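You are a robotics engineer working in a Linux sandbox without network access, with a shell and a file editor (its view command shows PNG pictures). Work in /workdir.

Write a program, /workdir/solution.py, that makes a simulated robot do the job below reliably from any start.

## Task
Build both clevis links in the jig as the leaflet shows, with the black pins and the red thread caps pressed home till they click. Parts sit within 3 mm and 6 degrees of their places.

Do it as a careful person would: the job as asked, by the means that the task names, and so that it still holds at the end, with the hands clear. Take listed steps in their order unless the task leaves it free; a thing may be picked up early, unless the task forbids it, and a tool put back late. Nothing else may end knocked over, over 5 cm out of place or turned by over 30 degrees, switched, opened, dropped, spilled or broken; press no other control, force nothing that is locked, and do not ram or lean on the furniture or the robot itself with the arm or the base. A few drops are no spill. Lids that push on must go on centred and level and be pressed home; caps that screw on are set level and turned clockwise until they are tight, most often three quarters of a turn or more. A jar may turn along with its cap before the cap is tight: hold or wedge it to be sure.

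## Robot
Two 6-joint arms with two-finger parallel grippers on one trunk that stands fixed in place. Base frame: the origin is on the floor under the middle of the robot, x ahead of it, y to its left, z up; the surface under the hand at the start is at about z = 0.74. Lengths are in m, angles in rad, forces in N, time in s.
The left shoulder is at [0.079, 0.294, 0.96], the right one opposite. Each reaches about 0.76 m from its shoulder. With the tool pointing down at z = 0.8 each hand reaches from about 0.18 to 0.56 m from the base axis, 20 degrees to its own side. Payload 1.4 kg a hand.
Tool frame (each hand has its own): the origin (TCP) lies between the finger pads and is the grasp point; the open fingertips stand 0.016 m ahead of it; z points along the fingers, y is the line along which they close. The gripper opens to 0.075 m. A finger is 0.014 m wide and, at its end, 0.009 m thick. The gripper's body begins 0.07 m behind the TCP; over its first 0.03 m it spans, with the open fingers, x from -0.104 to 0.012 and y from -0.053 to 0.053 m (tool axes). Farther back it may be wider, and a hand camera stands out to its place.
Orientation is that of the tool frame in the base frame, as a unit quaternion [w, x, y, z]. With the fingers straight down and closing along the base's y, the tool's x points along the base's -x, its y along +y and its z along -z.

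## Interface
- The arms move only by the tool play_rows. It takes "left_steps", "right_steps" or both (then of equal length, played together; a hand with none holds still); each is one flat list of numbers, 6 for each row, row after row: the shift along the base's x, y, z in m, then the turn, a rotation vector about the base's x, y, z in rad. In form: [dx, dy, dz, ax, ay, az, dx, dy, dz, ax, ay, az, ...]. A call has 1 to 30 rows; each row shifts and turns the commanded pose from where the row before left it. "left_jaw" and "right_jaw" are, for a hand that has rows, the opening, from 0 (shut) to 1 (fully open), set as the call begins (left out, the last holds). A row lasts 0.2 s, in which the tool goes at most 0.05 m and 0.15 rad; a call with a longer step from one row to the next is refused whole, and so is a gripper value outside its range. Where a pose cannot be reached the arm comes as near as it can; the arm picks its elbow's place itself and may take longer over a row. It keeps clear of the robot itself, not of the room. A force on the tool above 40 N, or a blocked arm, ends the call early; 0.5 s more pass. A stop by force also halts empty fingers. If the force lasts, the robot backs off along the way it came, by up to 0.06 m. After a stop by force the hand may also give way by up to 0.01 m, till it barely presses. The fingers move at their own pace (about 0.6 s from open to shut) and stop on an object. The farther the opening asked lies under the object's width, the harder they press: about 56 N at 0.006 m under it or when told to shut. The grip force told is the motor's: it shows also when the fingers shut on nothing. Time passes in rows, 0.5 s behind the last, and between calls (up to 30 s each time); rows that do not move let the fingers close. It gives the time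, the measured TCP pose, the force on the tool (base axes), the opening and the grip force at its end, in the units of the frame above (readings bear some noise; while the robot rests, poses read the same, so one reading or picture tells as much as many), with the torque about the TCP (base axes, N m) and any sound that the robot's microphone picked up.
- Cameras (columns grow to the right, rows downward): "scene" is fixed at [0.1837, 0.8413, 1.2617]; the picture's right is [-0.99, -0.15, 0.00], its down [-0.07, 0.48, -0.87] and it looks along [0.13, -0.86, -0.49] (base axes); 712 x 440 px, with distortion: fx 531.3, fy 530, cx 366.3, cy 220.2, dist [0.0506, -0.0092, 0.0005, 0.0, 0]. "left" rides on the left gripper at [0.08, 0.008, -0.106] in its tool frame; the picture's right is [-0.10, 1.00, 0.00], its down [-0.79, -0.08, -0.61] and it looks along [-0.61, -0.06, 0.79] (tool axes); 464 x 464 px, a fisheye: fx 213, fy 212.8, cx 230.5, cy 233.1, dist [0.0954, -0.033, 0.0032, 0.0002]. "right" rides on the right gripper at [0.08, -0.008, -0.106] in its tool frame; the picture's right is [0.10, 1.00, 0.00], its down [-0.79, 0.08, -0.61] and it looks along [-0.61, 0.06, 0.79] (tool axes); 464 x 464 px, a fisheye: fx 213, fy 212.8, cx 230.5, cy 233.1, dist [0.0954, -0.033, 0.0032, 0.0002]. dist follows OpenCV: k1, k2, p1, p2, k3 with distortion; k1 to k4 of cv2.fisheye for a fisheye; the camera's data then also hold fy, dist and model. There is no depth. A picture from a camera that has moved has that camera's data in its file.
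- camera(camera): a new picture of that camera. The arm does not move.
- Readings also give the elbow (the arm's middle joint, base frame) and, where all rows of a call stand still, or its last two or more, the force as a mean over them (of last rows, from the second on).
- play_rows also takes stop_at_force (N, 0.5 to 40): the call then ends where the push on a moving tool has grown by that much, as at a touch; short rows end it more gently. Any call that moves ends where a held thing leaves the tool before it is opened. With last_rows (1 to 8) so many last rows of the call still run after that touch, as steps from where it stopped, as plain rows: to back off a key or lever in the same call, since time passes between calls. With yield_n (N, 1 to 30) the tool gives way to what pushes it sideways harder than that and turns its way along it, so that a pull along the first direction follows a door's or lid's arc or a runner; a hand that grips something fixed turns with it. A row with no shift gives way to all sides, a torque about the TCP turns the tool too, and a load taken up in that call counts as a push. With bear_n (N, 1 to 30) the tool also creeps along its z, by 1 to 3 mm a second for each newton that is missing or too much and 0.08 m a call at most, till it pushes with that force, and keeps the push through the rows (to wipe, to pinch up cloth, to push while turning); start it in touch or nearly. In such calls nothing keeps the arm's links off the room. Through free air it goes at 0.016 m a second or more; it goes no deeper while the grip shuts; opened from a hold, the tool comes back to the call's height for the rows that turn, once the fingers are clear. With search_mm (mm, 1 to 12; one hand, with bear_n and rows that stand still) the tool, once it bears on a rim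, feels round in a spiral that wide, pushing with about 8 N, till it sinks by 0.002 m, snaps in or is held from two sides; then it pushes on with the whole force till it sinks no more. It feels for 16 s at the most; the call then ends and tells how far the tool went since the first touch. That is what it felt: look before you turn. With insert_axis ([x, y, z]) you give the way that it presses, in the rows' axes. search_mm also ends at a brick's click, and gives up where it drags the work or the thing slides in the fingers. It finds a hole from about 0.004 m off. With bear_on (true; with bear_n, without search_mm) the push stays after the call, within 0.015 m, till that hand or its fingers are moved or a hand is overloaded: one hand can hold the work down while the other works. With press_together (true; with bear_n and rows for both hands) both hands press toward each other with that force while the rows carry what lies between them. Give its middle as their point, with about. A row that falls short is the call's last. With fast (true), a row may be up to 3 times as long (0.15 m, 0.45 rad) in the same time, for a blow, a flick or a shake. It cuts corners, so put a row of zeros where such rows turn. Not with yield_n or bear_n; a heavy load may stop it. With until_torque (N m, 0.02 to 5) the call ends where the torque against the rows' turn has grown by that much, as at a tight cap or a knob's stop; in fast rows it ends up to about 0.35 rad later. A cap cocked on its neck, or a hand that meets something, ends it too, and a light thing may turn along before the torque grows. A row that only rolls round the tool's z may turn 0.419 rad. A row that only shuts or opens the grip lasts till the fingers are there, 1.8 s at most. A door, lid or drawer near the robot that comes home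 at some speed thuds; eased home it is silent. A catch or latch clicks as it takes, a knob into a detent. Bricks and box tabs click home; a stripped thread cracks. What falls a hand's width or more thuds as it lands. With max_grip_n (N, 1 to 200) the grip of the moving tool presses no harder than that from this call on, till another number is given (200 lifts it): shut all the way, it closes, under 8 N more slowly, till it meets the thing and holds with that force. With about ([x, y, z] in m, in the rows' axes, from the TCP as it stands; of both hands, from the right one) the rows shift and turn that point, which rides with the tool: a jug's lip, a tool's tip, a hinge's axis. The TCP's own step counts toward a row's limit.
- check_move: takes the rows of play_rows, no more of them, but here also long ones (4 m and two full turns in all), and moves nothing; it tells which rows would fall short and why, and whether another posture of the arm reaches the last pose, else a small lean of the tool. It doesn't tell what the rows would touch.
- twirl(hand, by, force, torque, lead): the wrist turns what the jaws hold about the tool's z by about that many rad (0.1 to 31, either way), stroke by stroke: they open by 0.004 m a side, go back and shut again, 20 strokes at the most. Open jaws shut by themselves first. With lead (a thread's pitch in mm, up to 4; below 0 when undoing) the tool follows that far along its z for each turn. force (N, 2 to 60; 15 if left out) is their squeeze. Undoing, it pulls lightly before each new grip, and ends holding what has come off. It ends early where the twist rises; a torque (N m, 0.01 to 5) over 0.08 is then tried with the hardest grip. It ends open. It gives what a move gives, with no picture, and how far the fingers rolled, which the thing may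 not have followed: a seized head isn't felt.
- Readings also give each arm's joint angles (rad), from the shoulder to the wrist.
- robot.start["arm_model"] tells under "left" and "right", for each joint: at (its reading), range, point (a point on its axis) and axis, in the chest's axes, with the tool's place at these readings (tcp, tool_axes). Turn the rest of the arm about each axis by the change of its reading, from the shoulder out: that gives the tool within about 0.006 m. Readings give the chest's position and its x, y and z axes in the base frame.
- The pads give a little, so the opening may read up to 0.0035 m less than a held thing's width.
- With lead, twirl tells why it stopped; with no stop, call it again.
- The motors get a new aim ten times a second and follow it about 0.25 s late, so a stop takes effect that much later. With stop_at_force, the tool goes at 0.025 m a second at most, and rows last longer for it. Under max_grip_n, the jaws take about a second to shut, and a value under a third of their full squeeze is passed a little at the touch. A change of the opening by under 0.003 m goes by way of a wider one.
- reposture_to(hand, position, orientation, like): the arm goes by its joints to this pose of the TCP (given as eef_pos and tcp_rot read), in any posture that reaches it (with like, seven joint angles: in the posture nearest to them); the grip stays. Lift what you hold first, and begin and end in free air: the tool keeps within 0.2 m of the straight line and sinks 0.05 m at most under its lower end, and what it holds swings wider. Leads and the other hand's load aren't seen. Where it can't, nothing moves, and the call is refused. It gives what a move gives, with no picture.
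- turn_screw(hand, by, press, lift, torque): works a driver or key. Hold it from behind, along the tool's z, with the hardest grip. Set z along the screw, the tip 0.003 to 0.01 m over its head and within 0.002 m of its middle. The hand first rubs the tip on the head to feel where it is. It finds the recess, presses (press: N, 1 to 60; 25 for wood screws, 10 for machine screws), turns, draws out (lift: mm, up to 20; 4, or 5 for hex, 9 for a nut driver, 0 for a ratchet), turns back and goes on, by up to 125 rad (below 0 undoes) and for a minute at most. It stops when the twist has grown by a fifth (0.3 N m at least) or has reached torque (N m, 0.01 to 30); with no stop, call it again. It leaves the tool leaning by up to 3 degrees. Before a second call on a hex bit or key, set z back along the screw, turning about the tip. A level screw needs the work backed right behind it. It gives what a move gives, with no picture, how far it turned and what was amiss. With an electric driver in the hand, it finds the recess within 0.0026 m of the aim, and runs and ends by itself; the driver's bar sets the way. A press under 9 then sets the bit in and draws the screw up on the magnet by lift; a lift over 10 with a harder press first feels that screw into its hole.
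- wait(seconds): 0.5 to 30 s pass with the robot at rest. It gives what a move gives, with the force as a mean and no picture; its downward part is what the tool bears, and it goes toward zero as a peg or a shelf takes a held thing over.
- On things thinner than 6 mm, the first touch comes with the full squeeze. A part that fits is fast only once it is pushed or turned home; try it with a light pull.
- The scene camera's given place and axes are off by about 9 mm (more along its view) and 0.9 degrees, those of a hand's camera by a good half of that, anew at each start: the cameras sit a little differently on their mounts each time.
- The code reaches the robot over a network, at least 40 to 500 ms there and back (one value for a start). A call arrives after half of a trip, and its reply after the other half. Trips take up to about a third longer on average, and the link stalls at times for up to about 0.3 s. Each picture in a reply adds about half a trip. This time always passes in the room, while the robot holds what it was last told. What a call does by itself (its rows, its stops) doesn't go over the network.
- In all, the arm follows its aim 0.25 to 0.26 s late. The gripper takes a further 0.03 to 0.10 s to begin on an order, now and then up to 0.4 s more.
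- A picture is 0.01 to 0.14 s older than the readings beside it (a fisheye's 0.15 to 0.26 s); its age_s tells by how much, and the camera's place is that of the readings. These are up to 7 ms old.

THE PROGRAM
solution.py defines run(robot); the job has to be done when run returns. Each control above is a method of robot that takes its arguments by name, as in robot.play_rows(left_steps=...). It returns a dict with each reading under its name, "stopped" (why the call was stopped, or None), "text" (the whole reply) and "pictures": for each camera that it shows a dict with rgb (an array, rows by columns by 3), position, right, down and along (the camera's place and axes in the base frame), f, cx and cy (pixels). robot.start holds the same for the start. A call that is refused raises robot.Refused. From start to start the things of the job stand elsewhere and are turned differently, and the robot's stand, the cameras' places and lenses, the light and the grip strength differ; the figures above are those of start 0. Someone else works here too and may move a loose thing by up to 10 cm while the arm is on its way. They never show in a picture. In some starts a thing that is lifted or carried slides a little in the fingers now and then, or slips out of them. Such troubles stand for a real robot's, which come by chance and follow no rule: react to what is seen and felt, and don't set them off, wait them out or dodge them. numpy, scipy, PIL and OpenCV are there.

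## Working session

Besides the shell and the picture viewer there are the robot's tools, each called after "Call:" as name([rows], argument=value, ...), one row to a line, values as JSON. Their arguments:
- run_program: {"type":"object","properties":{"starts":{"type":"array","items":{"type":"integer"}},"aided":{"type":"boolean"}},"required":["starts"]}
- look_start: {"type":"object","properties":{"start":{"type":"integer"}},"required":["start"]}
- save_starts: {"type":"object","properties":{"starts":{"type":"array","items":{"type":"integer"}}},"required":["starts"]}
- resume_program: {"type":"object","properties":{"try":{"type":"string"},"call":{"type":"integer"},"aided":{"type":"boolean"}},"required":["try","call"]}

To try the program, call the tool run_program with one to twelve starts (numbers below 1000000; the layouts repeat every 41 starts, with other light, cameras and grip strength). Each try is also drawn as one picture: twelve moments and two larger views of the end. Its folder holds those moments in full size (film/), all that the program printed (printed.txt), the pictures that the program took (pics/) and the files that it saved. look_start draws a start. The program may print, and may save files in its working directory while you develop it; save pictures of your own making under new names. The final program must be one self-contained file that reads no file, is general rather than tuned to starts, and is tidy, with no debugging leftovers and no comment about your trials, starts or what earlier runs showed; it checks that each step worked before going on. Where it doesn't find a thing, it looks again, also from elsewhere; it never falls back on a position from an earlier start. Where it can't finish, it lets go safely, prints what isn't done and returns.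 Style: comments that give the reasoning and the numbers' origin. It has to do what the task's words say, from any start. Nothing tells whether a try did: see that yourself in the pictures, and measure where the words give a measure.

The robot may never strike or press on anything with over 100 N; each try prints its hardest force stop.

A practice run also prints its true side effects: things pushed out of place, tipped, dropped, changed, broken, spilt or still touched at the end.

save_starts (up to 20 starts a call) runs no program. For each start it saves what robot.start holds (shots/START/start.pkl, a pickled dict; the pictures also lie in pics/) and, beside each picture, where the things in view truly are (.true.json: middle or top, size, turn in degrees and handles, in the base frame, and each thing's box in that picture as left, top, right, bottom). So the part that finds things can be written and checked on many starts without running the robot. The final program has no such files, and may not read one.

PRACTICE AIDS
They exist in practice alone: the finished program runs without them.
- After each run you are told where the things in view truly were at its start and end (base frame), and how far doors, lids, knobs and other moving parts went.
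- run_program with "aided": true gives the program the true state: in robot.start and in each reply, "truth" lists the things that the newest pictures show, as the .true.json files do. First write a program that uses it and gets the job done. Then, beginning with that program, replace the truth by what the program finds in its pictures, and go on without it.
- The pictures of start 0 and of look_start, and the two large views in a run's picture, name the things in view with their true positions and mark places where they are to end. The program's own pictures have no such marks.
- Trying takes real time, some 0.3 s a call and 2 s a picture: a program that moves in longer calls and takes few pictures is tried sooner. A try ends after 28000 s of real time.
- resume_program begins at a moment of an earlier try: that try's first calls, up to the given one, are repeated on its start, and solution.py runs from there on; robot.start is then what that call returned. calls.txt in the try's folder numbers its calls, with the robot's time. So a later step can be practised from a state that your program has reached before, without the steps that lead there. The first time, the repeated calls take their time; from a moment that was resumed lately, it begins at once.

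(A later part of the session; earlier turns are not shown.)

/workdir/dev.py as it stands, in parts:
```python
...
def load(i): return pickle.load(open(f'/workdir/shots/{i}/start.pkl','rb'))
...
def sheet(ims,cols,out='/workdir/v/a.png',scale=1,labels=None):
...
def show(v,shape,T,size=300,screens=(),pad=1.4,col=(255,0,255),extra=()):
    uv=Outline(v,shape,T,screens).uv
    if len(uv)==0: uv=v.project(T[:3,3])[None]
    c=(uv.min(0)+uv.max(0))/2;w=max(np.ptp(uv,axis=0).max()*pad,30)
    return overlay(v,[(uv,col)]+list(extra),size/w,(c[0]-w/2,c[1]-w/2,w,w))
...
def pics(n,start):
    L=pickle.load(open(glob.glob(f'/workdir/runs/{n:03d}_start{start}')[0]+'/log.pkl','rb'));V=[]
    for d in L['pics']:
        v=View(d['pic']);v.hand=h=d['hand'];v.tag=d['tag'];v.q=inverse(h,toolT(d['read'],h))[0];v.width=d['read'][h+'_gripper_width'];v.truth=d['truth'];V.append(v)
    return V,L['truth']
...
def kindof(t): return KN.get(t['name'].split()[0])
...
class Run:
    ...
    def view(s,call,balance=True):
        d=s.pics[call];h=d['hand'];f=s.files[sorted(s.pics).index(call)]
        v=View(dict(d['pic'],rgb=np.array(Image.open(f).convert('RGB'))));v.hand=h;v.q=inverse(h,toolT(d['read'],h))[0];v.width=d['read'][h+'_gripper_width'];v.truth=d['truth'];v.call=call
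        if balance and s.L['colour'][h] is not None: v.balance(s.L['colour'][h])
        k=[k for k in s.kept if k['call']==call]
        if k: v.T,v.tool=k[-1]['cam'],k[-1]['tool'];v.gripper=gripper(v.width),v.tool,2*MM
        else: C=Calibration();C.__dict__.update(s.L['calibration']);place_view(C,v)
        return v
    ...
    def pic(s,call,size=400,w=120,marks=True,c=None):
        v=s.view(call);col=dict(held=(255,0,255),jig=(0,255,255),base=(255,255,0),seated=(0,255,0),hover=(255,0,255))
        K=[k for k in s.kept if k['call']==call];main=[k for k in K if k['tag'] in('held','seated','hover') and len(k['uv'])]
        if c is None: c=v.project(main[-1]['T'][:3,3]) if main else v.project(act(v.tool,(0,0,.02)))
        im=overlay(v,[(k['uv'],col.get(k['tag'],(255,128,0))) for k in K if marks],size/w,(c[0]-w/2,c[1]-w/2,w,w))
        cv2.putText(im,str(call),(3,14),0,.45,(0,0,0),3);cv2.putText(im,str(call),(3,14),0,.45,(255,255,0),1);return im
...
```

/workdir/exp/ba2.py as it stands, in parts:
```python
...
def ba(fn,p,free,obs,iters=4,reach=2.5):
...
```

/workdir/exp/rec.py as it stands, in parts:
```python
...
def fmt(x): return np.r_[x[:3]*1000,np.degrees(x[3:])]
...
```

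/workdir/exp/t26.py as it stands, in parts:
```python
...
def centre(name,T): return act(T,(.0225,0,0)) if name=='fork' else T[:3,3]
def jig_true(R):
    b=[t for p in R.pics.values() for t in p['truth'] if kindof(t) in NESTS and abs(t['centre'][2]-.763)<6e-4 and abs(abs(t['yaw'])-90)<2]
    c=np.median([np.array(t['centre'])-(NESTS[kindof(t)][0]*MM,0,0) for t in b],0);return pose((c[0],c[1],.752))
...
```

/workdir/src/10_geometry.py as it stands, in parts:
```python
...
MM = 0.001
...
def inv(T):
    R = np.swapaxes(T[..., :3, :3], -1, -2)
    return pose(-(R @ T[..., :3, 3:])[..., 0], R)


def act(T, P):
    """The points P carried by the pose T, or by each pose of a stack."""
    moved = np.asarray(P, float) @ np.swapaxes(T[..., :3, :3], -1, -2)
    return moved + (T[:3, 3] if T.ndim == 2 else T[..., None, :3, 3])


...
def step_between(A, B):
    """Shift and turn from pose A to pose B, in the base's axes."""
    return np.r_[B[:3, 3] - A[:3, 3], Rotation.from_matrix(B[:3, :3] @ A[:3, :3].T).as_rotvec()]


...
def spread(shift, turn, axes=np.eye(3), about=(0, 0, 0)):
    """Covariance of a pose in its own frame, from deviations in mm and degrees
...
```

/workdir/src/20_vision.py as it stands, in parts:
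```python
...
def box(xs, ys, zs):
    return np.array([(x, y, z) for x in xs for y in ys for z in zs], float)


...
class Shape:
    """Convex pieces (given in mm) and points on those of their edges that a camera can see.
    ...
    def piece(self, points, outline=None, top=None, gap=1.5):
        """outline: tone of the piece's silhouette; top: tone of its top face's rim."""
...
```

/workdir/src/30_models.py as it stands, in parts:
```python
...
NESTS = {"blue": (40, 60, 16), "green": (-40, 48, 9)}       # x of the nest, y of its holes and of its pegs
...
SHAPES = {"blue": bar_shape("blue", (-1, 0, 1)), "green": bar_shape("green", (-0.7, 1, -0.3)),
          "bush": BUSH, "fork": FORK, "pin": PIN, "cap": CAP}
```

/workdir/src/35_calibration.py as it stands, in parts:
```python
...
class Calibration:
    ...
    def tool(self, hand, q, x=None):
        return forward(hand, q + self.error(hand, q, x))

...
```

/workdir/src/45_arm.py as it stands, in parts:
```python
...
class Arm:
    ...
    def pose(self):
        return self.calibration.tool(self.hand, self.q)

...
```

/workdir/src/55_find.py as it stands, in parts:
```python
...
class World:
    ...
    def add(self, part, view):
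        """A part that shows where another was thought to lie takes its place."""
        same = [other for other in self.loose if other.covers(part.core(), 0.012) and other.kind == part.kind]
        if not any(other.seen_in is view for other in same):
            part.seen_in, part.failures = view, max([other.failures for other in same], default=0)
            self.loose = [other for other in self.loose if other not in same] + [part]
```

View /workdir/v/a.png

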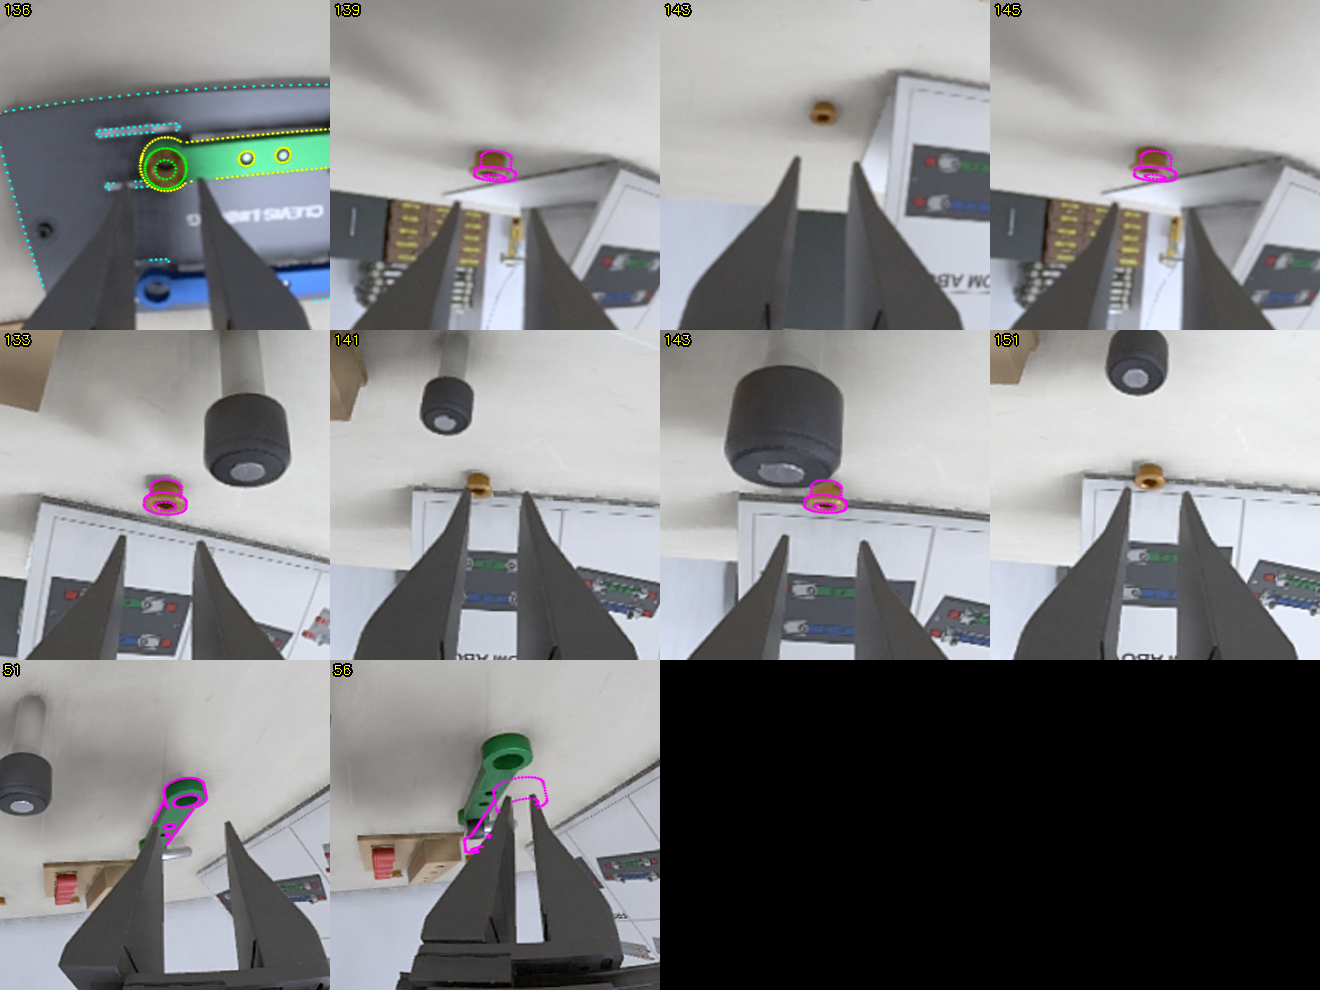

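```bash
cd /workdir; ./lg 14 8 181 215 " (jig|settle|carry) "; ./lg 14 3 453 480 " (jig|settle|carry|base|held) "
cat > /tmp/a.py <<'E'
exec(open('/workdir/dev.py').read())
R=Run(14,8);cs=[c for c in R.pics if 181<c<215];print(cs)
for c in cs: print(c,[(np.round(t['centre'],4).tolist(),t['yaw']) for t in R.pics[c]['truth'] if kindof(t)in('fork','blue') and abs(t['centre'][0]-.335)<.02 and t['centre'][1]<.12])
ims=[R.pic(c,330,130) for c in cs[:8]]
R=Run(14,3);cs=[c for c in R.pics if 453<c<482];print(cs)
for c in cs: print(c,[(np.round(t['centre'],4).tolist(),t['yaw']) for t in R.pics[c]['truth'] if kindof(t)in('fork','green') and abs(t['centre'][0]-.355)<.02 and t['centre'][1]<.12])
ims+=[R.pic(c,330,130) for c in cs[4:8]]
sheet(ims,4)
E
python3 /tmp/a.py
```

```text
 181  324 SEATED m0.74 l363 [-1.74 0.23 -0.14 -0.04 -0.11 0.93]
 181  324 MOVE ('fork', 'blue', -1) left cost 0.0 [0.43 0.19 0.75] 61/0/-1 direct
 183  331 hover [-0.12 1.91 -0.57 -0.78 0.35 -0.84] True
 187  338 width 23.40 24.60 [0.77 0. 0.81 0. 0.05 0. ]
 189  340 held [-0.76 0. 2.22 -0.22 -1.54 0.35] m0.79 s0.58 l483
 191  347 held [-0.03 -0.27 3.13 0.57 0.03 -0.26] m0.83 s0.59 l482
 193  349 held [-0.02 0.05 0.11 -0.1 -0.08 0.07] m0.82 s0.60 l481
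 193  349 line_up [-1.05 -0.99 -3.37] [-0. 0.18 0.03]
 195  350 held [ 0.09 -0.02 -0.23 0.11 0.06 -0.05] m0.83 s0.60 l482
 195  350 line_up [0.37 0.3 0.76] [-0.01 0.18 0.12]
 197  352 held [ 0.11 0.01 -0.35 -0.02 0.08 0.01] m0.84 s0.60 l481
 197  352 line_up [ 1.9 -0.44 -0.8 ] [ 0.02 0.09 -0.11]
 198  355 advance [12 0 0] [13.85 -0.39 -0.9 ] 
 199  355 held [ 1.2 0.08 -1.36 -0.87 1.88 -0.66] m0.67 s0.46 l489
 199  355 SLID? [-0.74 -0.33 1.99 0.59 0.15 -1.4 ] m0.67>0.76 s0.46>0.49
 200  358 advance [-5 0 0] [3.84 0.65 1.1 ] 
 201  358 held [-0.63 -0.21 0.65 0.97 -0.84 -0.53] m0.67 s0.51 l482
 201  358 slid to [5.04 0.1 0.65]
 202  362 advance [32 0 0] [32.09 -1.56 0.43] 
 204  364 held [-0.33 0.14 -0.06 -0.15 -1.17 1.12] m0.78 s0.58 l483
 204  364 line_up [ 0.31 0.21 -0.49] [-0.94 0.41 -1.1 ]
 205  367 advance [12 0 1] [13.72 0.17 0.11] 
 206  367 held [ 0.72 -0.12 -0.21 -0.03 1.49 -0.61] m0.63 s0.48 l487
 206  367 SLID? [-0.95 -0.36 2.67 0.77 0.3 -1.36] m0.63>0.74 s0.48>0.51
 207  370 advance [-5 0 1] [ 3.94 -0.51 1.13] 
 208  370 held [-0.15 0.02 -0.16 -0.35 0.1 -0.45] m0.69 s0.50 l482
 208  370 slid to [ 4.96 -0.27 0.93]
 209  374 advance [32 0 1] [31.72 -1.65 1.55] 
 211  375 held [-0.62 0.08 0.47 0.49 -1.53 1.07] m0.81 s0.59 l484
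 211  375 line_up [0.02 0.17 1.64] [-1.49 0.47 -0.73]
 213  376 held [ 0.12 0.01 -0.35 -0.01 -0.06 -0.94] m0.67 s0.56 l480
 213  376 line_up [-0.64 0.18 1.56] [-0.33 0.3 1.01]
 215  378 held [-0.13 0. 0.49 -0.07 0.14 0.91] m0.79 s0.55 l480
 215  378 line_up [0.17 0.03 1.38] [ 0.54 -0.45 -1.12]
 453  922 look_at [0.62 0.38 0.74] left ['fork', 'fork', 'fork', 'fork', 'pin', 'pin', 'pin', 'cap', 'cap', 'cap', 'cap', 'pin']
 453  922 MOVE ('fork', 'green', -1) left cost 0.0 [0.47 0.28 0.75] 105/-1/-2 direct
 455  928 hover [-0.12 1.74 -0.24 0.84 0.37 -0.58] True
 459  936 width 23.50 24.60 [ 0.15 0. -0.13 0. -0.06 0. ]
 466  947 line_up [-1.28 2.04 2.68] [-0.41 -0.04 0.04]
 468  948 line_up [-0.94 1.99 2.12] [ 0.24 -0.38 0.03]
 470  950 line_up [-0.85 2. 1.9 ] [ 0.32 -0.32 -0.02]
 472  952 line_up [-1.23 1.95 2.52] [-0.11 -0.53 -0.08]
 474  953 line_up [6.74 1.77 3.96] [-1.02 -1.22 -0.28]
 476  955 line_up [5.67 1.83 3.59] [-0.96 -0.52 -0.31]
 478  957 line_up [5.34 1.84 3.9 ] [-1.12 -0.57 -0.27]
 480  959 line_up [3.51 1.56 1.72] [-0.02 -0.13 0. ]
[183, 189, 191, 193, 195, 197, 199, 201, 204, 206, 208, 211, 213]
183 [([0.335, 0.1, 0.763], -89.0)]
189 [([0.335, 0.1, 0.763], -89.0)]
191 [([0.335, 0.1, 0.763], -89.0), ([0.334, -0.02, 0.768], -6.0)]
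193 [([0.335, 0.1, 0.763], -89.0), ([0.334, -0.019, 0.764], 100.0)]
195 [([0.335, 0.1, 0.763], -89.0), ([0.335, -0.02, 0.768], 117.0)]
197 [([0.335, 0.1, 0.763], -89.0), ([0.335, -0.014, 0.764], 122.0)]
199 [([0.335, 0.1, 0.763], -89.0), ([0.335, 0.004, 0.764], 124.0)]
201 [([0.335, 0.1, 0.763], -89.0), ([0.335, 0.012, 0.766], 80.0)]
204 [([0.335, 0.1, 0.763], -89.0), ([0.335, -0.013, 0.765], 82.0)]
206 [([0.335, 0.1, 0.763], -89.0), ([0.334, 0.004, 0.764], 121.0)]
208 [([0.335, 0.1, 0.763], -89.0), ([0.335, 0.012, 0.766], 93.0)]
211 [([0.335, 0.1, 0.763], -89.0), ([0.335, -0.012, 0.765], 88.0)]
213 [([0.335, 0.1, 0.763], -89.0), ([0.335, -0.012, 0.764], 104.0)]
[455, 461, 464, 466, 468, 470, 472, 474, 476, 478, 480]
455 [([0.355, 0.05, 0.763], -91.0)]
461 [([0.355, 0.05, 0.763], -91.0)]
464 [([0.355, 0.05, 0.763], -91.0), ([0.357, -0.057, 0.768], 65.0)]
466 [([0.355, 0.05, 0.763], -91.0), ([0.357, -0.057, 0.768], -135.0)]
468 [([0.355, 0.05, 0.763], -91.0), ([0.357, -0.057, 0.768], -121.0)]
470 [([0.355, 0.05, 0.763], -91.0), ([0.357, -0.057, 0.768], -121.0)]
472 [([0.355, 0.05, 0.763], -91.0), ([0.357, -0.057, 0.768], -150.0)]
474 [([0.355, 0.05, 0.763], -91.0), ([0.357, -0.057, 0.768], 156.0)]
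476 [([0.355, 0.05, 0.763], -91.0), ([0.357, -0.056, 0.768], 134.0)]
478 [([0.355, 0.05, 0.763], -91.0), ([0.357, -0.055, 0.768], 134.0)]
480 [([0.355, 0.05, 0.763], -91.0), ([0.357, -0.053, 0.768], -174.0)]
```

View /workdir/v/a.png

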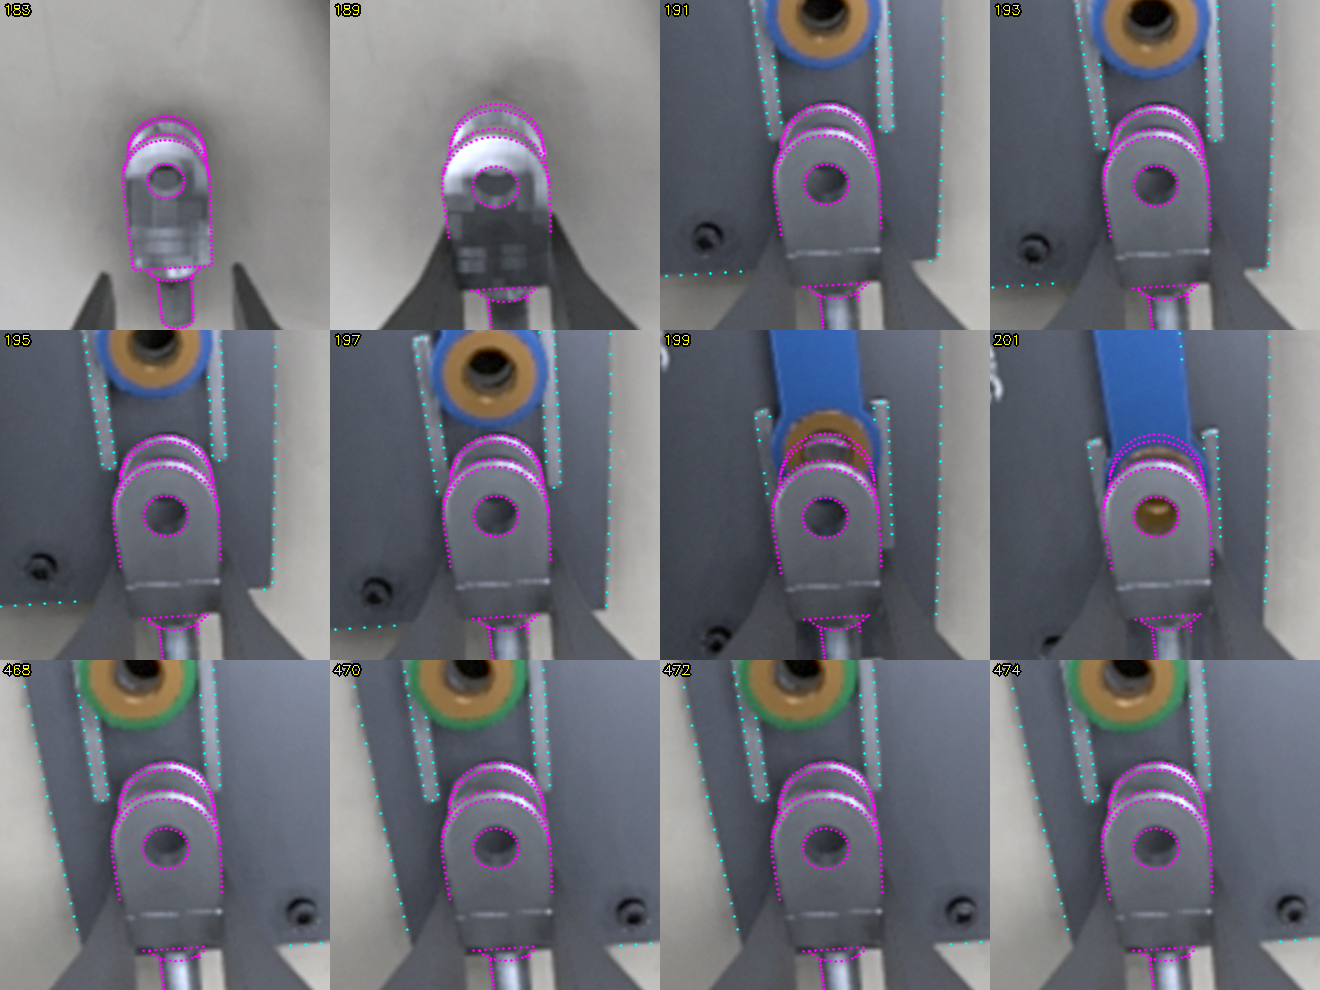

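```bash
cd /workdir; ./lg 14 3 741 760 " (jig|settle|carry|base|held) " | tail -12; ./lg 14 3 790 828 " (jig|settle|carry|held) " | tail -22;  ./lg 14 3 1036 1047 " (jig|settle|carry|held) "
cat > /tmp/a.py <<'E'
exec(open('/workdir/dev.py').read())
R=Run(14,3)
def tr(c,ks): return [(kindof(t),np.round(t['centre'],4).tolist(),t['yaw']) for t in R.pics[c]['truth'] if kindof(t) in ks and abs(t['centre'][0]-.355)<.02 and t['centre'][1]>.07]
cs=[c for c in R.pics if 800<c<830]
for c in cs: print(c,tr(c,('fork','pin','bush')))
ims=[R.pic(c,330,130) for c in cs[:1]+cs[-4:]]
cs=[c for c in R.pics if 1036<c<1048]
for c in cs: print(c,tr(c,('fork','pin','bush')))
ims+=[R.pic(c,330,130) for c in cs[-3:]]
sheet(ims,4)
E
python3 /tmp/a.py
```

```text
 741 1537 SEATED m0.79 l337 [-1.56 0.15 0.09 0.2 -0.13 0.26]
 741 1537 MOVE ('fork', 'green', 1) left cost 1.7 [0.32 0.3 0.75] 70/1/-2 direct
 743 1544 hover [ 1.41 1.28 -0.96 -0.26 -0.77 -1.18] True
 748 1552 width 10.50 11.40 [-1.29 -0. 1.24 0. -0.06 0. ]
 754 1558 line_up [ 2.33 1.21 -1.99] [ 0.47 0.43 -0.18]
 756 1560 line_up [ 0.95 1.5 -2.23] [ 0.54 0.27 -0.01]
 758 1561 line_up [ 0.19 0.46 -1.04] [ 0.27 -0.09 -0.22]
 760 1563 line_up [ 1.09 -1.98 1.51] [-0.15 -0.43 0.34]
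 797 1611 line_up [-0.64 0.84 1.24] [-0.11 1.46 -0.61]
 799 1613 line_up [-0.08 -0.41 -1.13] [-0.43 -0.97 0.47]
 800 1616 advance [12 0 2] [25.51 -0.49 -0.94] 
 802 1620 advance [-5 0 2] [ 2.25 -0. -1.63] 
 803 1620 slid to [ 1.15 0.23 -0.9 ]
 807 1624 SEATED m0.73 l395 [-0.39 0.02 -0.32 -0.01 0.29 0.39]
 807 1624 MOVE ('pin', 'green', 1) right cost 0.3 [ 0.49 -0.33 0.76] 0/0/-1 direct
 810 1632 hover [ 0.5 0.61 -0.11 -0.6 0.15 0. ] True
 812 1640 width 15.70 18.00 [0.48 0. 0.13 0. 0.15 0. ]
 816 1647 base m0.68 l298 [-0.82 1.08 -0.02 -0.17 0.12 0.38]
 818 1649 base m0.61 l275 [-0.85 1. 0.02 -0.17 0.07 0.53]
 818 1649 line_up [-1.24 -0.06 -1.97] [-0.65 -1.2 -0.05]
 820 1651 base m0.67 l294 [-0.76 1.26 0.02 -0.21 0.1 0.21]
 820 1651 line_up [0.01 0.74 0.36] [0.6 1.48 0.17]
 821 1653 advance [ 0. 0. 21.7] [ 0.53 0.64 25.47] 
 822 1655 advance [ 0 0 12] [-0.41 -0.81 23.77] 
 823 1657 advance [ 0 0 12] [ 0.08 -0.06 23.68] 
 824 1659 advance [ 0 0 12] [-0.24 -0.41 23.29] 
 825 1661 advance [0. 0. 9.29] [-0.51 -0.59 23.11] 
 826 1663 advance [0. 0. 9.11] [-0.57 -0.55 21.21] 
 827 1666 advance [0. 0. 7.21] [-0.36 -0.5 19.7 ] 
 827 1666 TROUBLE the pin sticks
1037 2065 base m0.79 l323 [-0.42 0.64 0.01 0.08 0.01 0.49]
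1037 2065 line_up [0.47 1.31 1.51] [-0.1 -0.09 -0.24]
1039 2066 base m0.76 l319 [-0.5 0.67 0. 0.08 0.01 0.49]
1039 2066 line_up [ 0.46 -0.68 0.57] [ 0.22 -0.01 -0.27]
1040 2069 advance [ 0. 0. 21.7] [-0.26 0.05 19.01] 
1041 2070 advance [ 0 0 12] [ 0.22 0.18 10.81] 
1042 2072 advance [0 0 2] [-0.31 -0.52 3.01] 
1043 2074 TEXT ['heard: snap']
1043 2074 press 5 [-0.52 0.09 0.92 -0.18 0.07 0.13] snap
1047 2078 base m0.81 l295 [-0.45 0.89 -0.03 0.06 0.01 0.22]
1047 2078 SEATED m1.00 l114 [ 0.07 -0.03 0.66 0.51 0.16 -0.08]
1047 2078 MOVE ('pin', 'green', -1) left cost 2.1 [ 0.55 -0.07 0.76] 0/0/44 direct
801 [('fork', [0.357, 0.145, 0.769], -180.0), ('bush', [0.354, 0.097, 0.764], 90.0)]
803 [('fork', [0.356, 0.12, 0.768], 173.0), ('bush', [0.353, 0.097, 0.769], 91.0)]
807 [('fork', [0.356, 0.12, 0.766], 180.0), ('bush', [0.354, 0.098, 0.766], 91.0)]
810 [('fork', [0.356, 0.12, 0.766], 180.0), ('bush', [0.354, 0.098, 0.766], 91.0)]
814 [('fork', [0.356, 0.12, 0.766], 180.0), ('bush', [0.354, 0.098, 0.766], 91.0)]
816 [('fork', [0.356, 0.12, 0.766], 180.0), ('bush', [0.354, 0.098, 0.766], 91.0), ('pin', [0.351, 0.098, 0.802], 51.0)]
818 [('fork', [0.356, 0.12, 0.766], 180.0), ('bush', [0.354, 0.098, 0.766], 91.0), ('pin', [0.353, 0.096, 0.798], 51.0)]
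820 [('fork', [0.356, 0.12, 0.766], 180.0), ('bush', [0.354, 0.098, 0.766], 91.0), ('pin', [0.353, 0.097, 0.8], 51.0)]
1037 [('fork', [0.355, 0.121, 0.764], 90.0), ('bush', [0.354, 0.098, 0.764], 91.0)]
1039 [('fork', [0.355, 0.121, 0.764], 90.0), ('bush', [0.354, 0.098, 0.764], 91.0)]
1047 [('fork', [0.355, 0.121, 0.764], 88.0), ('bush', [0.355, 0.097, 0.764], 91.0)]
```

View /workdir/v/a.png

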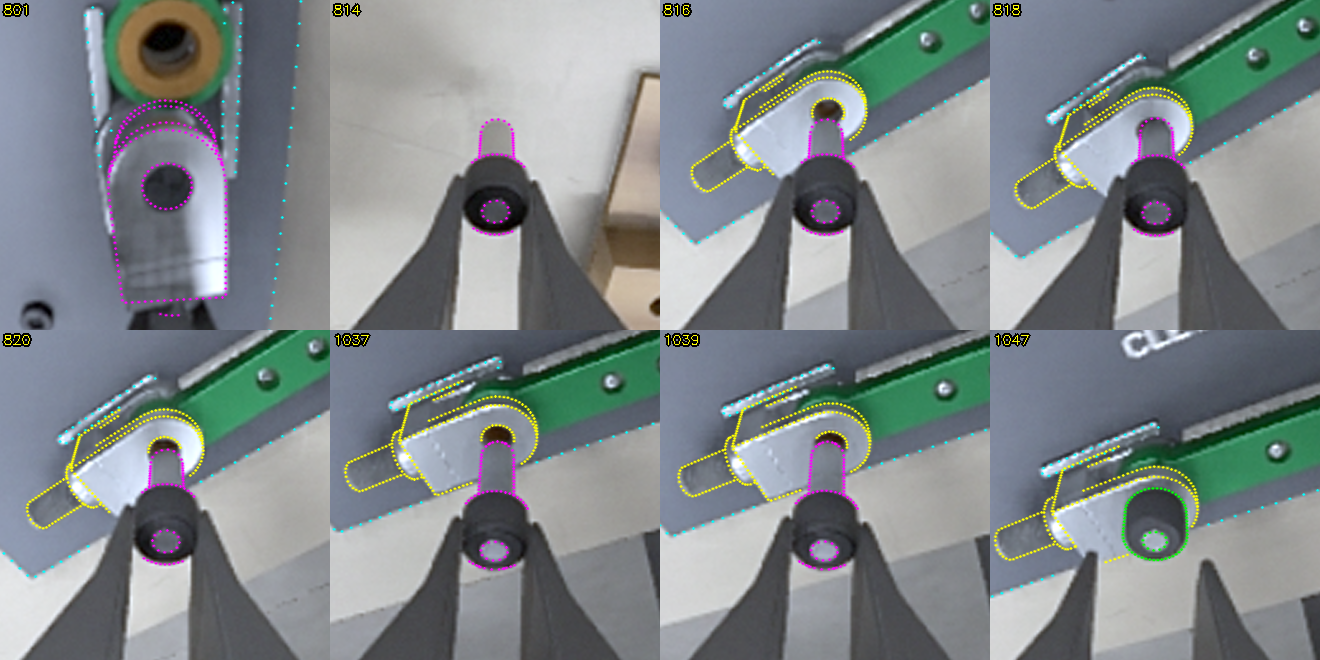

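```bash
cd /workdir; cat > /tmp/a.py <<'E'
exec(open('/workdir/exp/t26.py').read().split("if __name__")[0])
for st in (3,4,7,8,12):
    R=Run(14,st);J=jig_true(R);lines=open(R.dir+'/log.txt').read().split('\n')
    mv=[(int(l.split()[0]),l) for l in lines if ' MOVE ' in l]+[(99999,'')]
    print('start',st,J[:3,3])
    for (a,l),(b,_) in zip(mv,mv[1:]):
        K=[k for k in R.kept if a<k['call']<=b and k['tag']=='held']
        if len(K)<2 or (st==3 and a>1100): continue
        H=[inv(k['tool'])@k['T'] for k in K];E=[]
        for k in K:
            j=[x for x in R.kept if x['call']==k['call'] and x['tag']=='jig']
            tr=[t['centre'] for t in R.pics[k['call']]['truth'] if kindof(t)==k['name']]
            if j and tr:
                c=act(J@inv(j[0]['T']),centre(k['name'],k['T']));d=min((c-t for t in tr),key=np.linalg.norm)/MM
                if np.linalg.norm(d)<15: E.append(d@k['tool'][:3,:3])
        d=fmt(step_between(H[0],H[1]))
        w=l.split();print('  ',a,K[0]['name'],w[-2][:10],'>',ypr if 0 else '', 'd01',d[[0,2,4]].round(1),'err(tool)',np.mean(E[:3],0).round(1) if E else '')
E
python3 /tmp/a.py
```

```text
start 3 [0.39 0.05 0.75]
   30 blue -58/0/11 >  d01 [ 1.  -0.8  1. ] err(tool) [ 0.4 -0.1 -1.4]
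   49 green -56/-1/45 >  d01 [ 1.1 -3.3  1.1] err(tool) [-0.3 -0.2 -1.1]
   72 bush -20/0/0 >  d01 [-0.4 -0.   0.4] err(tool) [ 0.3 -0.2 -0.7]
   95 bush 40/0/0 >  d01 [-0.4  0.2  1.4] err(tool) [ 0.7  0.4 -1. ]
   113 bush 30/0/1 >  d01 [-0.5  0.3  1.1] err(tool) [ 1.5  0.2 -1.4]
   151 bush 0/0/44 >  d01 [ 0.1 -0.2  0.5] err(tool) [ 1.9 -0.1 -4. ]
   453 fork 105/-1/-2 >  d01 [-0.9  1.8 -0.6] err(tool) [-0.6  0.1 -0.5]
   638 fork 109/0/-1 >  d01 [-0.6  0.6 -1.4] err(tool) [-1.2 -0.2  1.9]
   716 fork 24/0/20 >  d01 [ 0.5 -0.4 -0.3] err(tool) [ 1.2  0.2 -0.5]
   741 fork 70/1/-2 >  d01 [ 0.2 -0.5  0.2] err(tool) [-0.1  0.2  2.8]
   807 pin 0/0/-1 >  d01 [ 0.  -0.1 -0.1] err(tool) [ 0.2 -0.7 -1.5]
   836 pin 60/0/-1 >  d01 [1.5 1.  1.6] err(tool) [ 0.9  0.2 -0.9]
   860 pin 140/0/-10 >  d01 [-0.3  0.1 -0.6] err(tool) [-0.7  0.5  0.7]
   902 pin 40/0/-1 >  d01 [-0.1  0.1 -0.3] err(tool) 
   936 pin 140/0/-20 >  d01 [-0.3  0.1 -0.6] err(tool) [ 0.4  0.1 -0.6]
   970 pin 60/0/9 >  d01 [-0.   0.1 -0.5] err(tool) [ 0.2 -0.4 -1.4]
   998 pin 140/0/-10 >  d01 [-0.4  0.4 -0.6] err(tool) [-0.  -0.  -0.6]
   1027 pin 60/0/9 >  d01 [ 0.2 -0.1 -0. ] err(tool) 
   1047 pin 0/0/44 >  d01 [0.8 0.8 0.2] err(tool) [-0.4 -0.  -0.3]
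   1091 cap -37/0/35 >  d01 [ 0.1 -0.   0.1] err(tool) 
start 4 [0.4  0.05 0.75]
   30 blue 89/1/-15 >  d01 [ 0.2 -0.1  0.8] err(tool) [-0.1 -0.1 -0.5]
   53 green -1/0/10 >  d01 [ 0.1 -0.2  0.2] err(tool) [ 0.2  0.  -1.3]
   76 bush -110/0/0 >  d01 [-0.1  1.   2.6] err(tool) [-1.1  0.2  3.7]
   98 bush 50/0/-10 >  d01 [-0.1  0.3  0.1] err(tool) [-0.2 -0.2  1.3]
   117 bush 80/0/-10 >  d01 [0.2 0.2 0.4] err(tool) [ 1.5  0.  -0.9]
   296 fork 83/1/-1 >  d01 [-1.1  0.6 -0.8] err(tool) [-1.   0.3  1.8]
   334 fork 87/0/0 >  d01 [ 0.   0.3 -0.6] err(tool) [-0.1 -0.   1.6]
   356 fork -69/0/10 >  d01 [ 0.6 -0.7  0.1] err(tool) [-0.5 -0.  -0.3]
   470 fork -0.14 >  d01 [-0.1  0.5 -0.2] err(tool) 
   482 fork 0/0/20 >  d01 [ 0.4 -1.   1.1] err(tool) [ 0.2 -0.3 -0.6]
   610 fork 35/0/0 >  d01 [-1.7 -2.4  1.7] err(tool) [-0.1 -0.5  1.1]
start 7 [0.35 0.   0.75]
   30 blue 91/1/10 >  d01 [0.1 0.  0.2] err(tool) [ 0.2 -0.3 -1.1]
   47 green 87/1/0 >  d01 [ 0.2 -0.4  0.4] err(tool) [ 0.3  0.4 -1.9]
   71 bush 90/0/-10 >  d01 [ 0.   0.1 -0. ] err(tool) [ 1.2  0.  -2. ]
   88 bush -60/0/0 >  d01 [-0.2  0.3  1.8] err(tool) [ 1.7  0.2 -1.7]
   109 bush -10/0/0 >  d01 [-0.5  0.3  1.1] err(tool) [ 1.4  0.  -2.4]
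   206 fork 55/0/9 >  d01 [ 0.8 -1.   0.3] err(tool) [0.2 0.  0.5]
   228 fork 76/1/0 >  d01 [ 1.1 -1.2 -0.2] err(tool) [0.1 0.1 1.2]
   248 fork 98/0/20 >  d01 [-0.4  0.7 -0.3] err(tool) [ 0.1 -0.4  0.3]
   275 pin -50/0/0 >  d01 [-0.4  0.1 -0.8] err(tool) [ 0.4  0.5 -1.6]
   294 pin -110/0/0 >  d01 [-0.6  0.6 -0.7] err(tool) [-0.4  0.2 -1.5]
   317 pin 0/0/-1 >  d01 [-0.3  0.1 -0.7] err(tool) 
   335 cap 0/0/11 >  d01 [-0.1 -0.1 -0.6] err(tool) [ 2.8  0.1 -4.7]
   378 cap -0.22 >  d01 [-0.2  0.2  0. ] err(tool) 
   391 cap 0/0/15 >  d01 [ 0.3 -0.7  0.5] err(tool) [ 1.5 -0.4 -4. ]
start 8 [0.3  0.1  0.75]
   30 blue -45/-1/1 >  d01 [ 0.1 -0.3 -1. ] err(tool) [-0.4  0.2 -0.5]
   48 green 94/0/0 >  d01 [ 0.  -0.1  0.1] err(tool) [-0.1  0.6 -1.4]
   66 bush 70/0/-10 >  d01 [ 0.3 -0.2 -0.1] err(tool) [ 1.3  0.1 -1.4]
   90 bush 80/0/0 >  d01 [0.1 0.1 1.3] err(tool) [ 1.3  0.5 -1.3]
   114 bush -20/0/0 >  d01 [-0.3  0.   1.7] err(tool) [ 1.8 -0.3 -2.1]
   133 bush 90/0/-10 >  d01 [-0.   0.1 -0.3] err(tool) [ 1.  -0.  -1.1]
   157 fork 92/0/0 >  d01 [-1.8  2.3 -1. ] err(tool) [-1.2  0.1  3.1]
   181 fork 61/0/-1 >  d01 [-0.   3.1  0. ] err(tool) [-0.7  0.   1.4]
   256 fork 100/-1/-1 >  d01 [-1.6  3.5 -0.8] err(tool) [-0.7 -0.5  1.6]
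   277 fork -80/0/11 >  d01 [-0.7  0.5 -2.8] err(tool) [-2.1 -0.   1.8]
   391 fork 60/0/-1 >  d01 [ 1.4 -1.8  0.8] err(tool) [ 0.5 -0.5  0.9]
   498 pin 40/1/0 >  d01 [-0.2 -0.2 -0.8] err(tool) [-1.1 -0.6  0.1]
   521 pin -30/0/-1 >  d01 [0.6 0.2 1.9] err(tool) [ 0.2 -0.5 -0.7]
   546 pin 60/0/-1 >  d01 [ 0.  -0.1 -0.7] err(tool) [-0.8 -0.2  0.4]
   572 cap -4/0/22 >  d01 [ 0.4 -0.5 -1.2] err(tool) [ 2.4 -0.2 -3. ]
   614 cap -4/0/22 >  d01 [ 0.2  0.  -0.5] err(tool) [ 1.4  0.5 -2.3]
   641 cap 0. >  d01 [-0.2  0.7 -0.3] err(tool) 
   656 cap 30/0/0 >  d01 [ 0.2 -0.5  0.8] err(tool) [ 0.8  0.1 -1.9]
start 12 [ 0.3  -0.05  0.75]
   30 blue 61/0/0 >  d01 [-0.  -0.1 -0.1] err(tool) [-0.4  0.2 -0.6]
   46 green -48/0/0 >  d01 [ 0.1 -0.2  0.6] err(tool) [ 0.2  0.5 -2.1]
   95 bush -70/0/0 >  d01 [-0.3  0.2  1.6] err(tool) [ 1.5 -0.2 -2.4]
   115 bush -70/0/1 >  d01 [-0.4  0.3  2.1] err(tool) [ 1.5  0.1 -2.7]
   161 bush -50/0/-10 >  d01 [-0.1  0.2  0.3] err(tool) [ 1.7 -0.3 -1.9]
```

```bash
cd /workdir; cat exp/ba2.py; python3 - <<'E'
import json
t=json.load(open('/workdir/shots/3/pics/000_scene.true.json'))['things']
seen=set()
for x in t:
    if x['name'] not in seen: seen.add(x['name']);print(x)
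E
```

```text
exec(open('/workdir/dev.py').read())
from scipy.spatial import cKDTree
def arc(cx,r,a0,a1,n):
    a=np.radians(np.linspace(a0,a1,n));return np.c_[cx+r*np.cos(a),r*np.sin(a)]
def prism(xy,z0,z1): return np.vstack([np.c_[xy,np.full(len(xy),z)] for z in(z0,z1)])
def fork(p,g=1.5):
    s=Shape();ear=np.vstack([arc(0,p['w'],90,270,11),[(p['xb'],-p['w']),(p['xb'],p['w'])]])
    s.piece(prism(ear,p['s'],p['h']),0,0,g).piece(prism(ear,-p['h'],-p['s']),0,0,g)
    s.piece(box((p['xs'],p['xb']-.02),(.02-p['w'],p['w']-.02),(.02-p['h'],p['h']-.02)),0,gap=g)
    s.piece(lathe([(p['rc'],p['xb']),(p['rc'],p['xc']-1),(p['rc']-1,p['xc'])],0,n=16),0,gap=g)
    s.piece(lathe([(p['rs'],p['xc']),(p['rs'],p['xe']-1.2),(p['rs']-1.2,p['xe'])],0,n=16),0,gap=g)
    return s.ring((0,0,p['h']),p['rh'],0,n=14)
def bush(p,g=1.5):
    s=Shape((1,0,-1)).piece(lathe([(p['rf'],5.5-p['t']),(p['rf'],5.5)]),1,gap=g).piece(lathe([(p['rb']-p['c'],-p['lo']),(p['rb'],p['c']-p['lo']),(p['rb'],5.5-p['t'])]),1,gap=g)
    return s.ring((0,0,5.5),p['ri'],-1,n=16)
def pin(p,g=1.5):
    s=Shape().piece(lathe([(p['r']-p['c2'],p['z0']),(p['r'],p['z0']+p['c2']),(p['r'],p['z1']-p['c']),(p['r']-p['c'],p['z1'])]),-1,gap=g)
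    s.piece(lathe([(p['rt'],-p['lo']),(p['rs'],2-p['lo']),(p['rs'],p['z0'])],n=16),0,gap=g)
    return s.ring((0,0,21.5),p['rd'],1,n=12)
def cap(p,g=1.5): return Shape((1,-1,0)).piece(lathe([(p['r'],-p['l']),(p['r'],p['l']-p['c']),(p['r']-p['c'],p['l'])]),1,gap=g)
def bar(p,g=1.5):
    s=Shape(p['ch']).piece(box((-p['e'],p['e']),(-p['w'],p['w']),(-p['h'],p['h'])),1,gap=g)
    for e in(1,-1):
        s.piece(lathe([(p['r'],-p['h']),(p['r'],p['h'])],at=(e*p['e'],0,0)),1,gap=g)
        s.ring((e*p['e'],0,p['h']),p['ri'],-1,n=16).ring((e*p['peg'],0,p['h']),p['rp'],-1,n=10)
    return s
def ba(fn,p,free,obs,iters=4,reach=2.5):
    "obs: [view,T,cov0,T0,screens]"
    for it in range(iters):
        S=fn(p);M=S.marks;tree=cKDTree(M[:,:3]);dP=[]
        key=lambda R:np.c_[R[:,:3],R[:,15]*1e-3]
        for k in free:
            q=dict(p);q[k]+=.002;M2=fn(q).marks;i=cKDTree(key(M2)).query(key(M))[1];d=(M2[i,:3]-M[:,:3])/.002;d[np.linalg.norm(d,axis=1)>3e-3]=0;dP.append(d/MM)
        dP=np.stack(dP,-1);n=len(free);N=n+1+6*len(obs);H=np.eye(N);H[:n,:n]*=.2;g=np.zeros(N);res=[];Bs=[]
        for j,(v,T,cov,T0,scr) in enumerate(obs):
            o=Outline(v,S,T,scr);off,h=o.offsets(reach);F=np.einsum('ni,nij->nj',o.normal,o.flow);B=root(cov);Bs.append(B)
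            J=np.zeros((len(off),N));J[:,:n]=np.einsum('ni,nik->nk',F[:,:3]*MM,dP[tree.query(o.P)[1]]);J[:,n]=.1*np.sign(h);J[:,n+1+6*j:n+7+6*j]=F@B
            w=o.length/8/.09*h**2/(h**2+25)/(1+(off/.6)**2);H+=J.T@(J*w[:,None]);g+=J.T@(w*off);res.append(off[np.abs(h)>3])
            g[n+1+6*j:n+7+6*j]-=np.linalg.lstsq(B,untwist(inv(T0)@T),rcond=1e-6)[0]
        x=np.linalg.solve(H,g);p=dict(p)
        for a,k in enumerate(free): p[k]+=x[a]
        for j,o in enumerate(obs): o[1]=o[1]@twist(Bs[j]@x[n+1+6*j:n+7+6*j])
    print({k:round(float(p[k]),2) for k in free},'bias',round(x[n]*.1,2),'med',np.median(np.abs(np.concatenate(res))).round(2),len(obs))
    return p
P=dict(steel=(fork,dict(w=12.3,h=12,s=6.5,xb=26,xs=16,rc=8.5,xc=33,rs=6,xe=57.5,rh=5.2),'h s xb xs rc xc rs xe rh'),
 bronze=(bush,dict(rf=9.8,t=2,rb=7.5,c=1,lo=5.5,ri=5.3),'t rb lo ri'),
 black=(pin,dict(r=9,z0=7,z1=20.5,c=2,c2=.5,rs=4.8,rt=3.8,lo=21.5,rd=4),'z0 z1 c rs lo rd'),
 red=(cap,dict(r=8.25,l=11,c=1),'r c'),
 blue=(bar,dict(ch=(-1,0,1),e=60,w=9,h=4.5,r=12.7,ri=7.7,peg=16,rp=4),'w h r ri peg rp'),
 green=(bar,dict(ch=(-.7,1,-.3),e=48,w=9,h=4.5,r=12.7,ri=7.7,peg=9,rp=4),'w h r ri peg rp'))
def truepose(t):
    y=t['yaw']*DEG;n=t['name'].split()[0];c=np.array(t['centre'])
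    if n=='steel': return pose(c,rot(2,y))@pose((-.0225,0,0))
    if n=='red': return pose(c,rot(2,y)@rot(0,np.pi/2))
    return pose(c,rot(2,y))
if __name__=='__main__':
    D=pickle.load(open('/workdir/exp/data10.pkl','rb'));ims=[]
    for st,(V,tr,C) in D.items():
        for v in V: v.rgb=v.rgb.astype(np.float32)
        for h in HANDS:
            W=[v for v in V if v.hand==h]
            if W:
                c=table_colour([v for v in W if v.tag=='survey'])
                for v in W: v.rgb*=180/c
    for name,(fn,p,free) in P.items():
        obs=[];S=fn(p)
        for st,(V,tr,C) in D.items():
            for v in V:
                if v.tag.startswith(name) and ('steel'==name or 'red'==name or 'True' not in v.tag):
                    t=min([t for t in tr if t['name'].startswith(name)],key=lambda t:np.linalg.norm(v.tool[:2,3]-t['centre'][:2]));T=truepose(t)
                    rd=name in('bronze','black');scr=[(gripper(v.width),v.tool,.002)]
                    cov=spread((7,7,2),(.5,.5,0 if rd else 1.5),T[:3,:3].T);f=fit(v,S,T,cov,scr,4000)
                    if f.match>.5: obs.append([v,f.T,cov,T,scr])
        p=ba(fn,p,free.split(),obs,5);S=fn(p)
        ims+=[show(o[0],S,o[1],240,o[4],1.2) for o in obs[::max(1,len(obs)//8)][:8 if name not in('blue','green') else 4]]
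    sheet(ims,8)
{'name': 'blue link bar', 'centre': [0.537, 0.057, 0.745], 'size': [0.146, 0.025, 0.009], 'yaw': -58.0, 'tilt': 0, 'foot_top_z': [0.74, 0.749], 'box': [308, 194, 326, 238]}
{'name': 'bronze bush', 'centre': [0.439, -0.2, 0.745], 'size': [0.02, 0.019, 0.011], 'yaw': 27.0, 'tilt': 0, 'foot_top_z': [0.74, 0.751], 'box': [393, 177, 398, 184]}
{'name': 'steel clevis fork', 'centre': [0.332, 0.321, 0.752], 'size': [0.024, 0.025, 0.07], 'yaw': 69.0, 'tilt': 90, 'foot_top_z': [0.74, 0.764], 'box': [288, 318, 313, 334]}
{'name': 'green link bar', 'centre': [0.636, 0.068, 0.745], 'size': [0.122, 0.025, 0.009], 'yaw': -90.0, 'tilt': 0, 'foot_top_z': [0.74, 0.749], 'box': [277, 183, 308, 211]}
{'name': 'black lock pin', 'centre': [0.555, -0.065, 0.761], 'size': [0.018, 0.018, 0.043], 'yaw': -19.0, 'tilt': 0, 'foot_top_z': [0.74, 0.783], 'box': [337, 179, 343, 188]}
{'name': 'red thread cap', 'centre': [0.5, -0.13, 0.754], 'size': [0.017, 0.016, 0.022], 'yaw': -91.0, 'tilt': 89, 'foot_top_z': [0.746, 0.762], 'box': [362, 178, 371, 186]}
```

```bash
cd /workdir; cat > exp/ba3.py <<'E'
exec(open('/workdir/exp/ba2.py').read().split("P=dict(steel")[0])
exec(open('/workdir/exp/t26.py').read().split("if __name__")[0].split('\n',1)[1])
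def gather(runs):
    O={}
    for n,st in runs:
        R=Run(n,st);J=jig_true(R);J[:2,3]=np.round(J[:2,3]/.005)*.005;last={}
        for call,p in R.pics.items():
            K={k['tag']:k for k in R.kept if k['call']==call}
            if 'jig' not in K or len(K['jig']['uv'])<80: continue
            for tag in('held','base','seated'):
                if tag not in K: continue
                k=K[tag];M=K['jig']['T']@inv(J);c=act(inv(M),centre(k['name'],k['T']));tr=[t for t in p['truth'] if kindof(t)==k['name']]
                if not tr: continue
                t=min(tr,key=lambda t:np.linalg.norm(c-t['centre']));d=np.array(t['centre'])-c
                if np.linalg.norm(d)>.007 or min(abs(t['tilt']-90),abs(t['tilt']),abs(t['tilt']-180))>2: continue
                if call-last.get((tag,k['name']),-99)<(5 if k['name']=='cap' else 9): continue
                if tag=='held' and k['name']=='fork' and np.linalg.norm((inv(J)@np.r_[c,1])[1])<.095: continue
                last[tag,k['name']]=call
                v=R.view(call);T=pose(M[:3,:3]@d)@k['T'];v.rgb=v.rgb.astype(np.float32)
                scr=[v.gripper]+[(SHAPES[o['name']],o['T'],.001) for tg,o in K.items() if tg in('held','base','seated') and o is not k and (tg!='base' or k['name'] in('cap','pin','bush') and tag=='held')]
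                if tag=='seated' and k['name']in('bush','pin','fork'): scr.append((Shape().piece(box((-99,99),(-150,150),(-9,dict(bush=15.3,pin=23.5,fork=-1)[k['name']]))),K['jig']['T'],0))
                rd=k['name'] in('bush','pin','cap');cov=spread(.4,(1,1,0 if rd else 1),about=(.0225,0,0) if k['name']=='fork' else (0,0,0))
                O.setdefault(k['name'],[]).append([v,T,cov,T,scr]);v.tag=tag
    return O
P=dict(fork=(fork,dict(w=12.4,h=12,s=6.7,xb=28.5,xs=19,rc=8.9,xc=36,rs=5.8,xe=58,rh=5.2),'w h s xb xs rc xc rs xe rh'),
 bush=(bush,dict(rf=9.9,t=2.4,rb=7.2,c=1,lo=5.5,ri=5),'rf t rb lo ri'),
 pin=(pin,dict(r=9,z0=8.2,z1=20.9,c=1.6,c2=.5,rs=4.9,rt=3.8,lo=21.5,rd=3.4),'r z0 z1 c rs lo rd rt'),
 cap=(cap,dict(r=8.2,l=11,c=1.5),'r l c'),
 blue=(bar,dict(ch=(-1,0,1),e=60,w=8.7,h=4.4,r=12.5,ri=8,peg=16,rp=3.9),'w h r ri peg rp e'),
 green=(bar,dict(ch=(-.7,1,-.3),e=48,w=8.7,h=4.4,r=12.5,ri=8,peg=9,rp=3.9),'w h r ri peg rp e'))
if __name__=='__main__':
    O=gather([(14,s) for s in(3,4,7,8,12)]);ims=[]
    for name,(fn,p,free) in P.items():
        if sys.argv[1:] and name not in sys.argv[1:]: continue
        obs=O[name]
        if name in NESTS: obs=[o for o in obs if o[0].tag!='base']
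        obs=obs[::max(1,len(obs)//40)];print(name,[sum(o[0].tag==t for o in obs) for t in('held','base','seated')])
        p=ba(fn,p,free.split(),obs,6);S=fn(p)
        for tag in('held','base','seated'):
            d=[(o[1][:3,3]-o[3][:3,3])@o[0].tool[:3,:3]/MM for o in obs if o[0].tag==tag]
            if d: print('   ',tag,np.mean(d,0),np.std(d,0))
        ims+=[show(o[0],S,o[1],260,o[4],1.2) for o in obs[::max(1,len(obs)//5)][:5 if name not in NESTS else 0]]
    sheet(ims,5)
E
export OMP_NUM_THREADS=1; time python3 exp/ba3.py
```

```text
fork [22, 22, 9]Traceback (most recent call last):
  File "/workdir/exp/ba3.py", line 38, in <module>
    p=ba(fn,p,free.split(),obs,6);S=fn(p)
  File "<string>", line 36, in ba
  File "/workdir/src/20_vision.py", line 198, in offsets
    p = sum(sample(self.image, line + s * side, cv2.INTER_CUBIC) for s in (-1, 0, 1)) / 3
        ~~~^^^^^^^^^^^^^^^^^^^^^^^^^^^^^^^^^^^^^^^^^^^^^^^^^^^^^^^^^^^^^^^^^^^^^^^^^^
  File "/workdir/src/20_vision.py", line 198, in <genexpr>
    p = sum(sample(self.image, line + s * side, cv2.INTER_CUBIC) for s in (-1, 0, 1)) / 3
            ~~~~~~^^^^^^^^^^^^^^^^^^^^^^^^^^^^^^^^^^^^^^^^^^^^^^
  File "/workdir/src/20_vision.py", line 64, in sample
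    return cv2.remap(image, uv[..., 0], uv[..., 1], how, borderMode=cv2.BORDER_REPLICATE)
           ~~~~~~~~~^^^^^^^^^^^^^^^^^^^^^^^^^^^^^^^^^^^^^^^^^^^^^^^^^^^^^^^^^^^^^^^^^^^^^
cv2.error: OpenCV(4.12.0) /io/opencv/modules/imgproc/src/imgwarp.cpp:1703: error: (-215:Assertion failed) !_map1.empty() in function 'remap'


real	0m16.130s
user	0m11.476s
sys	0m4.512s
```

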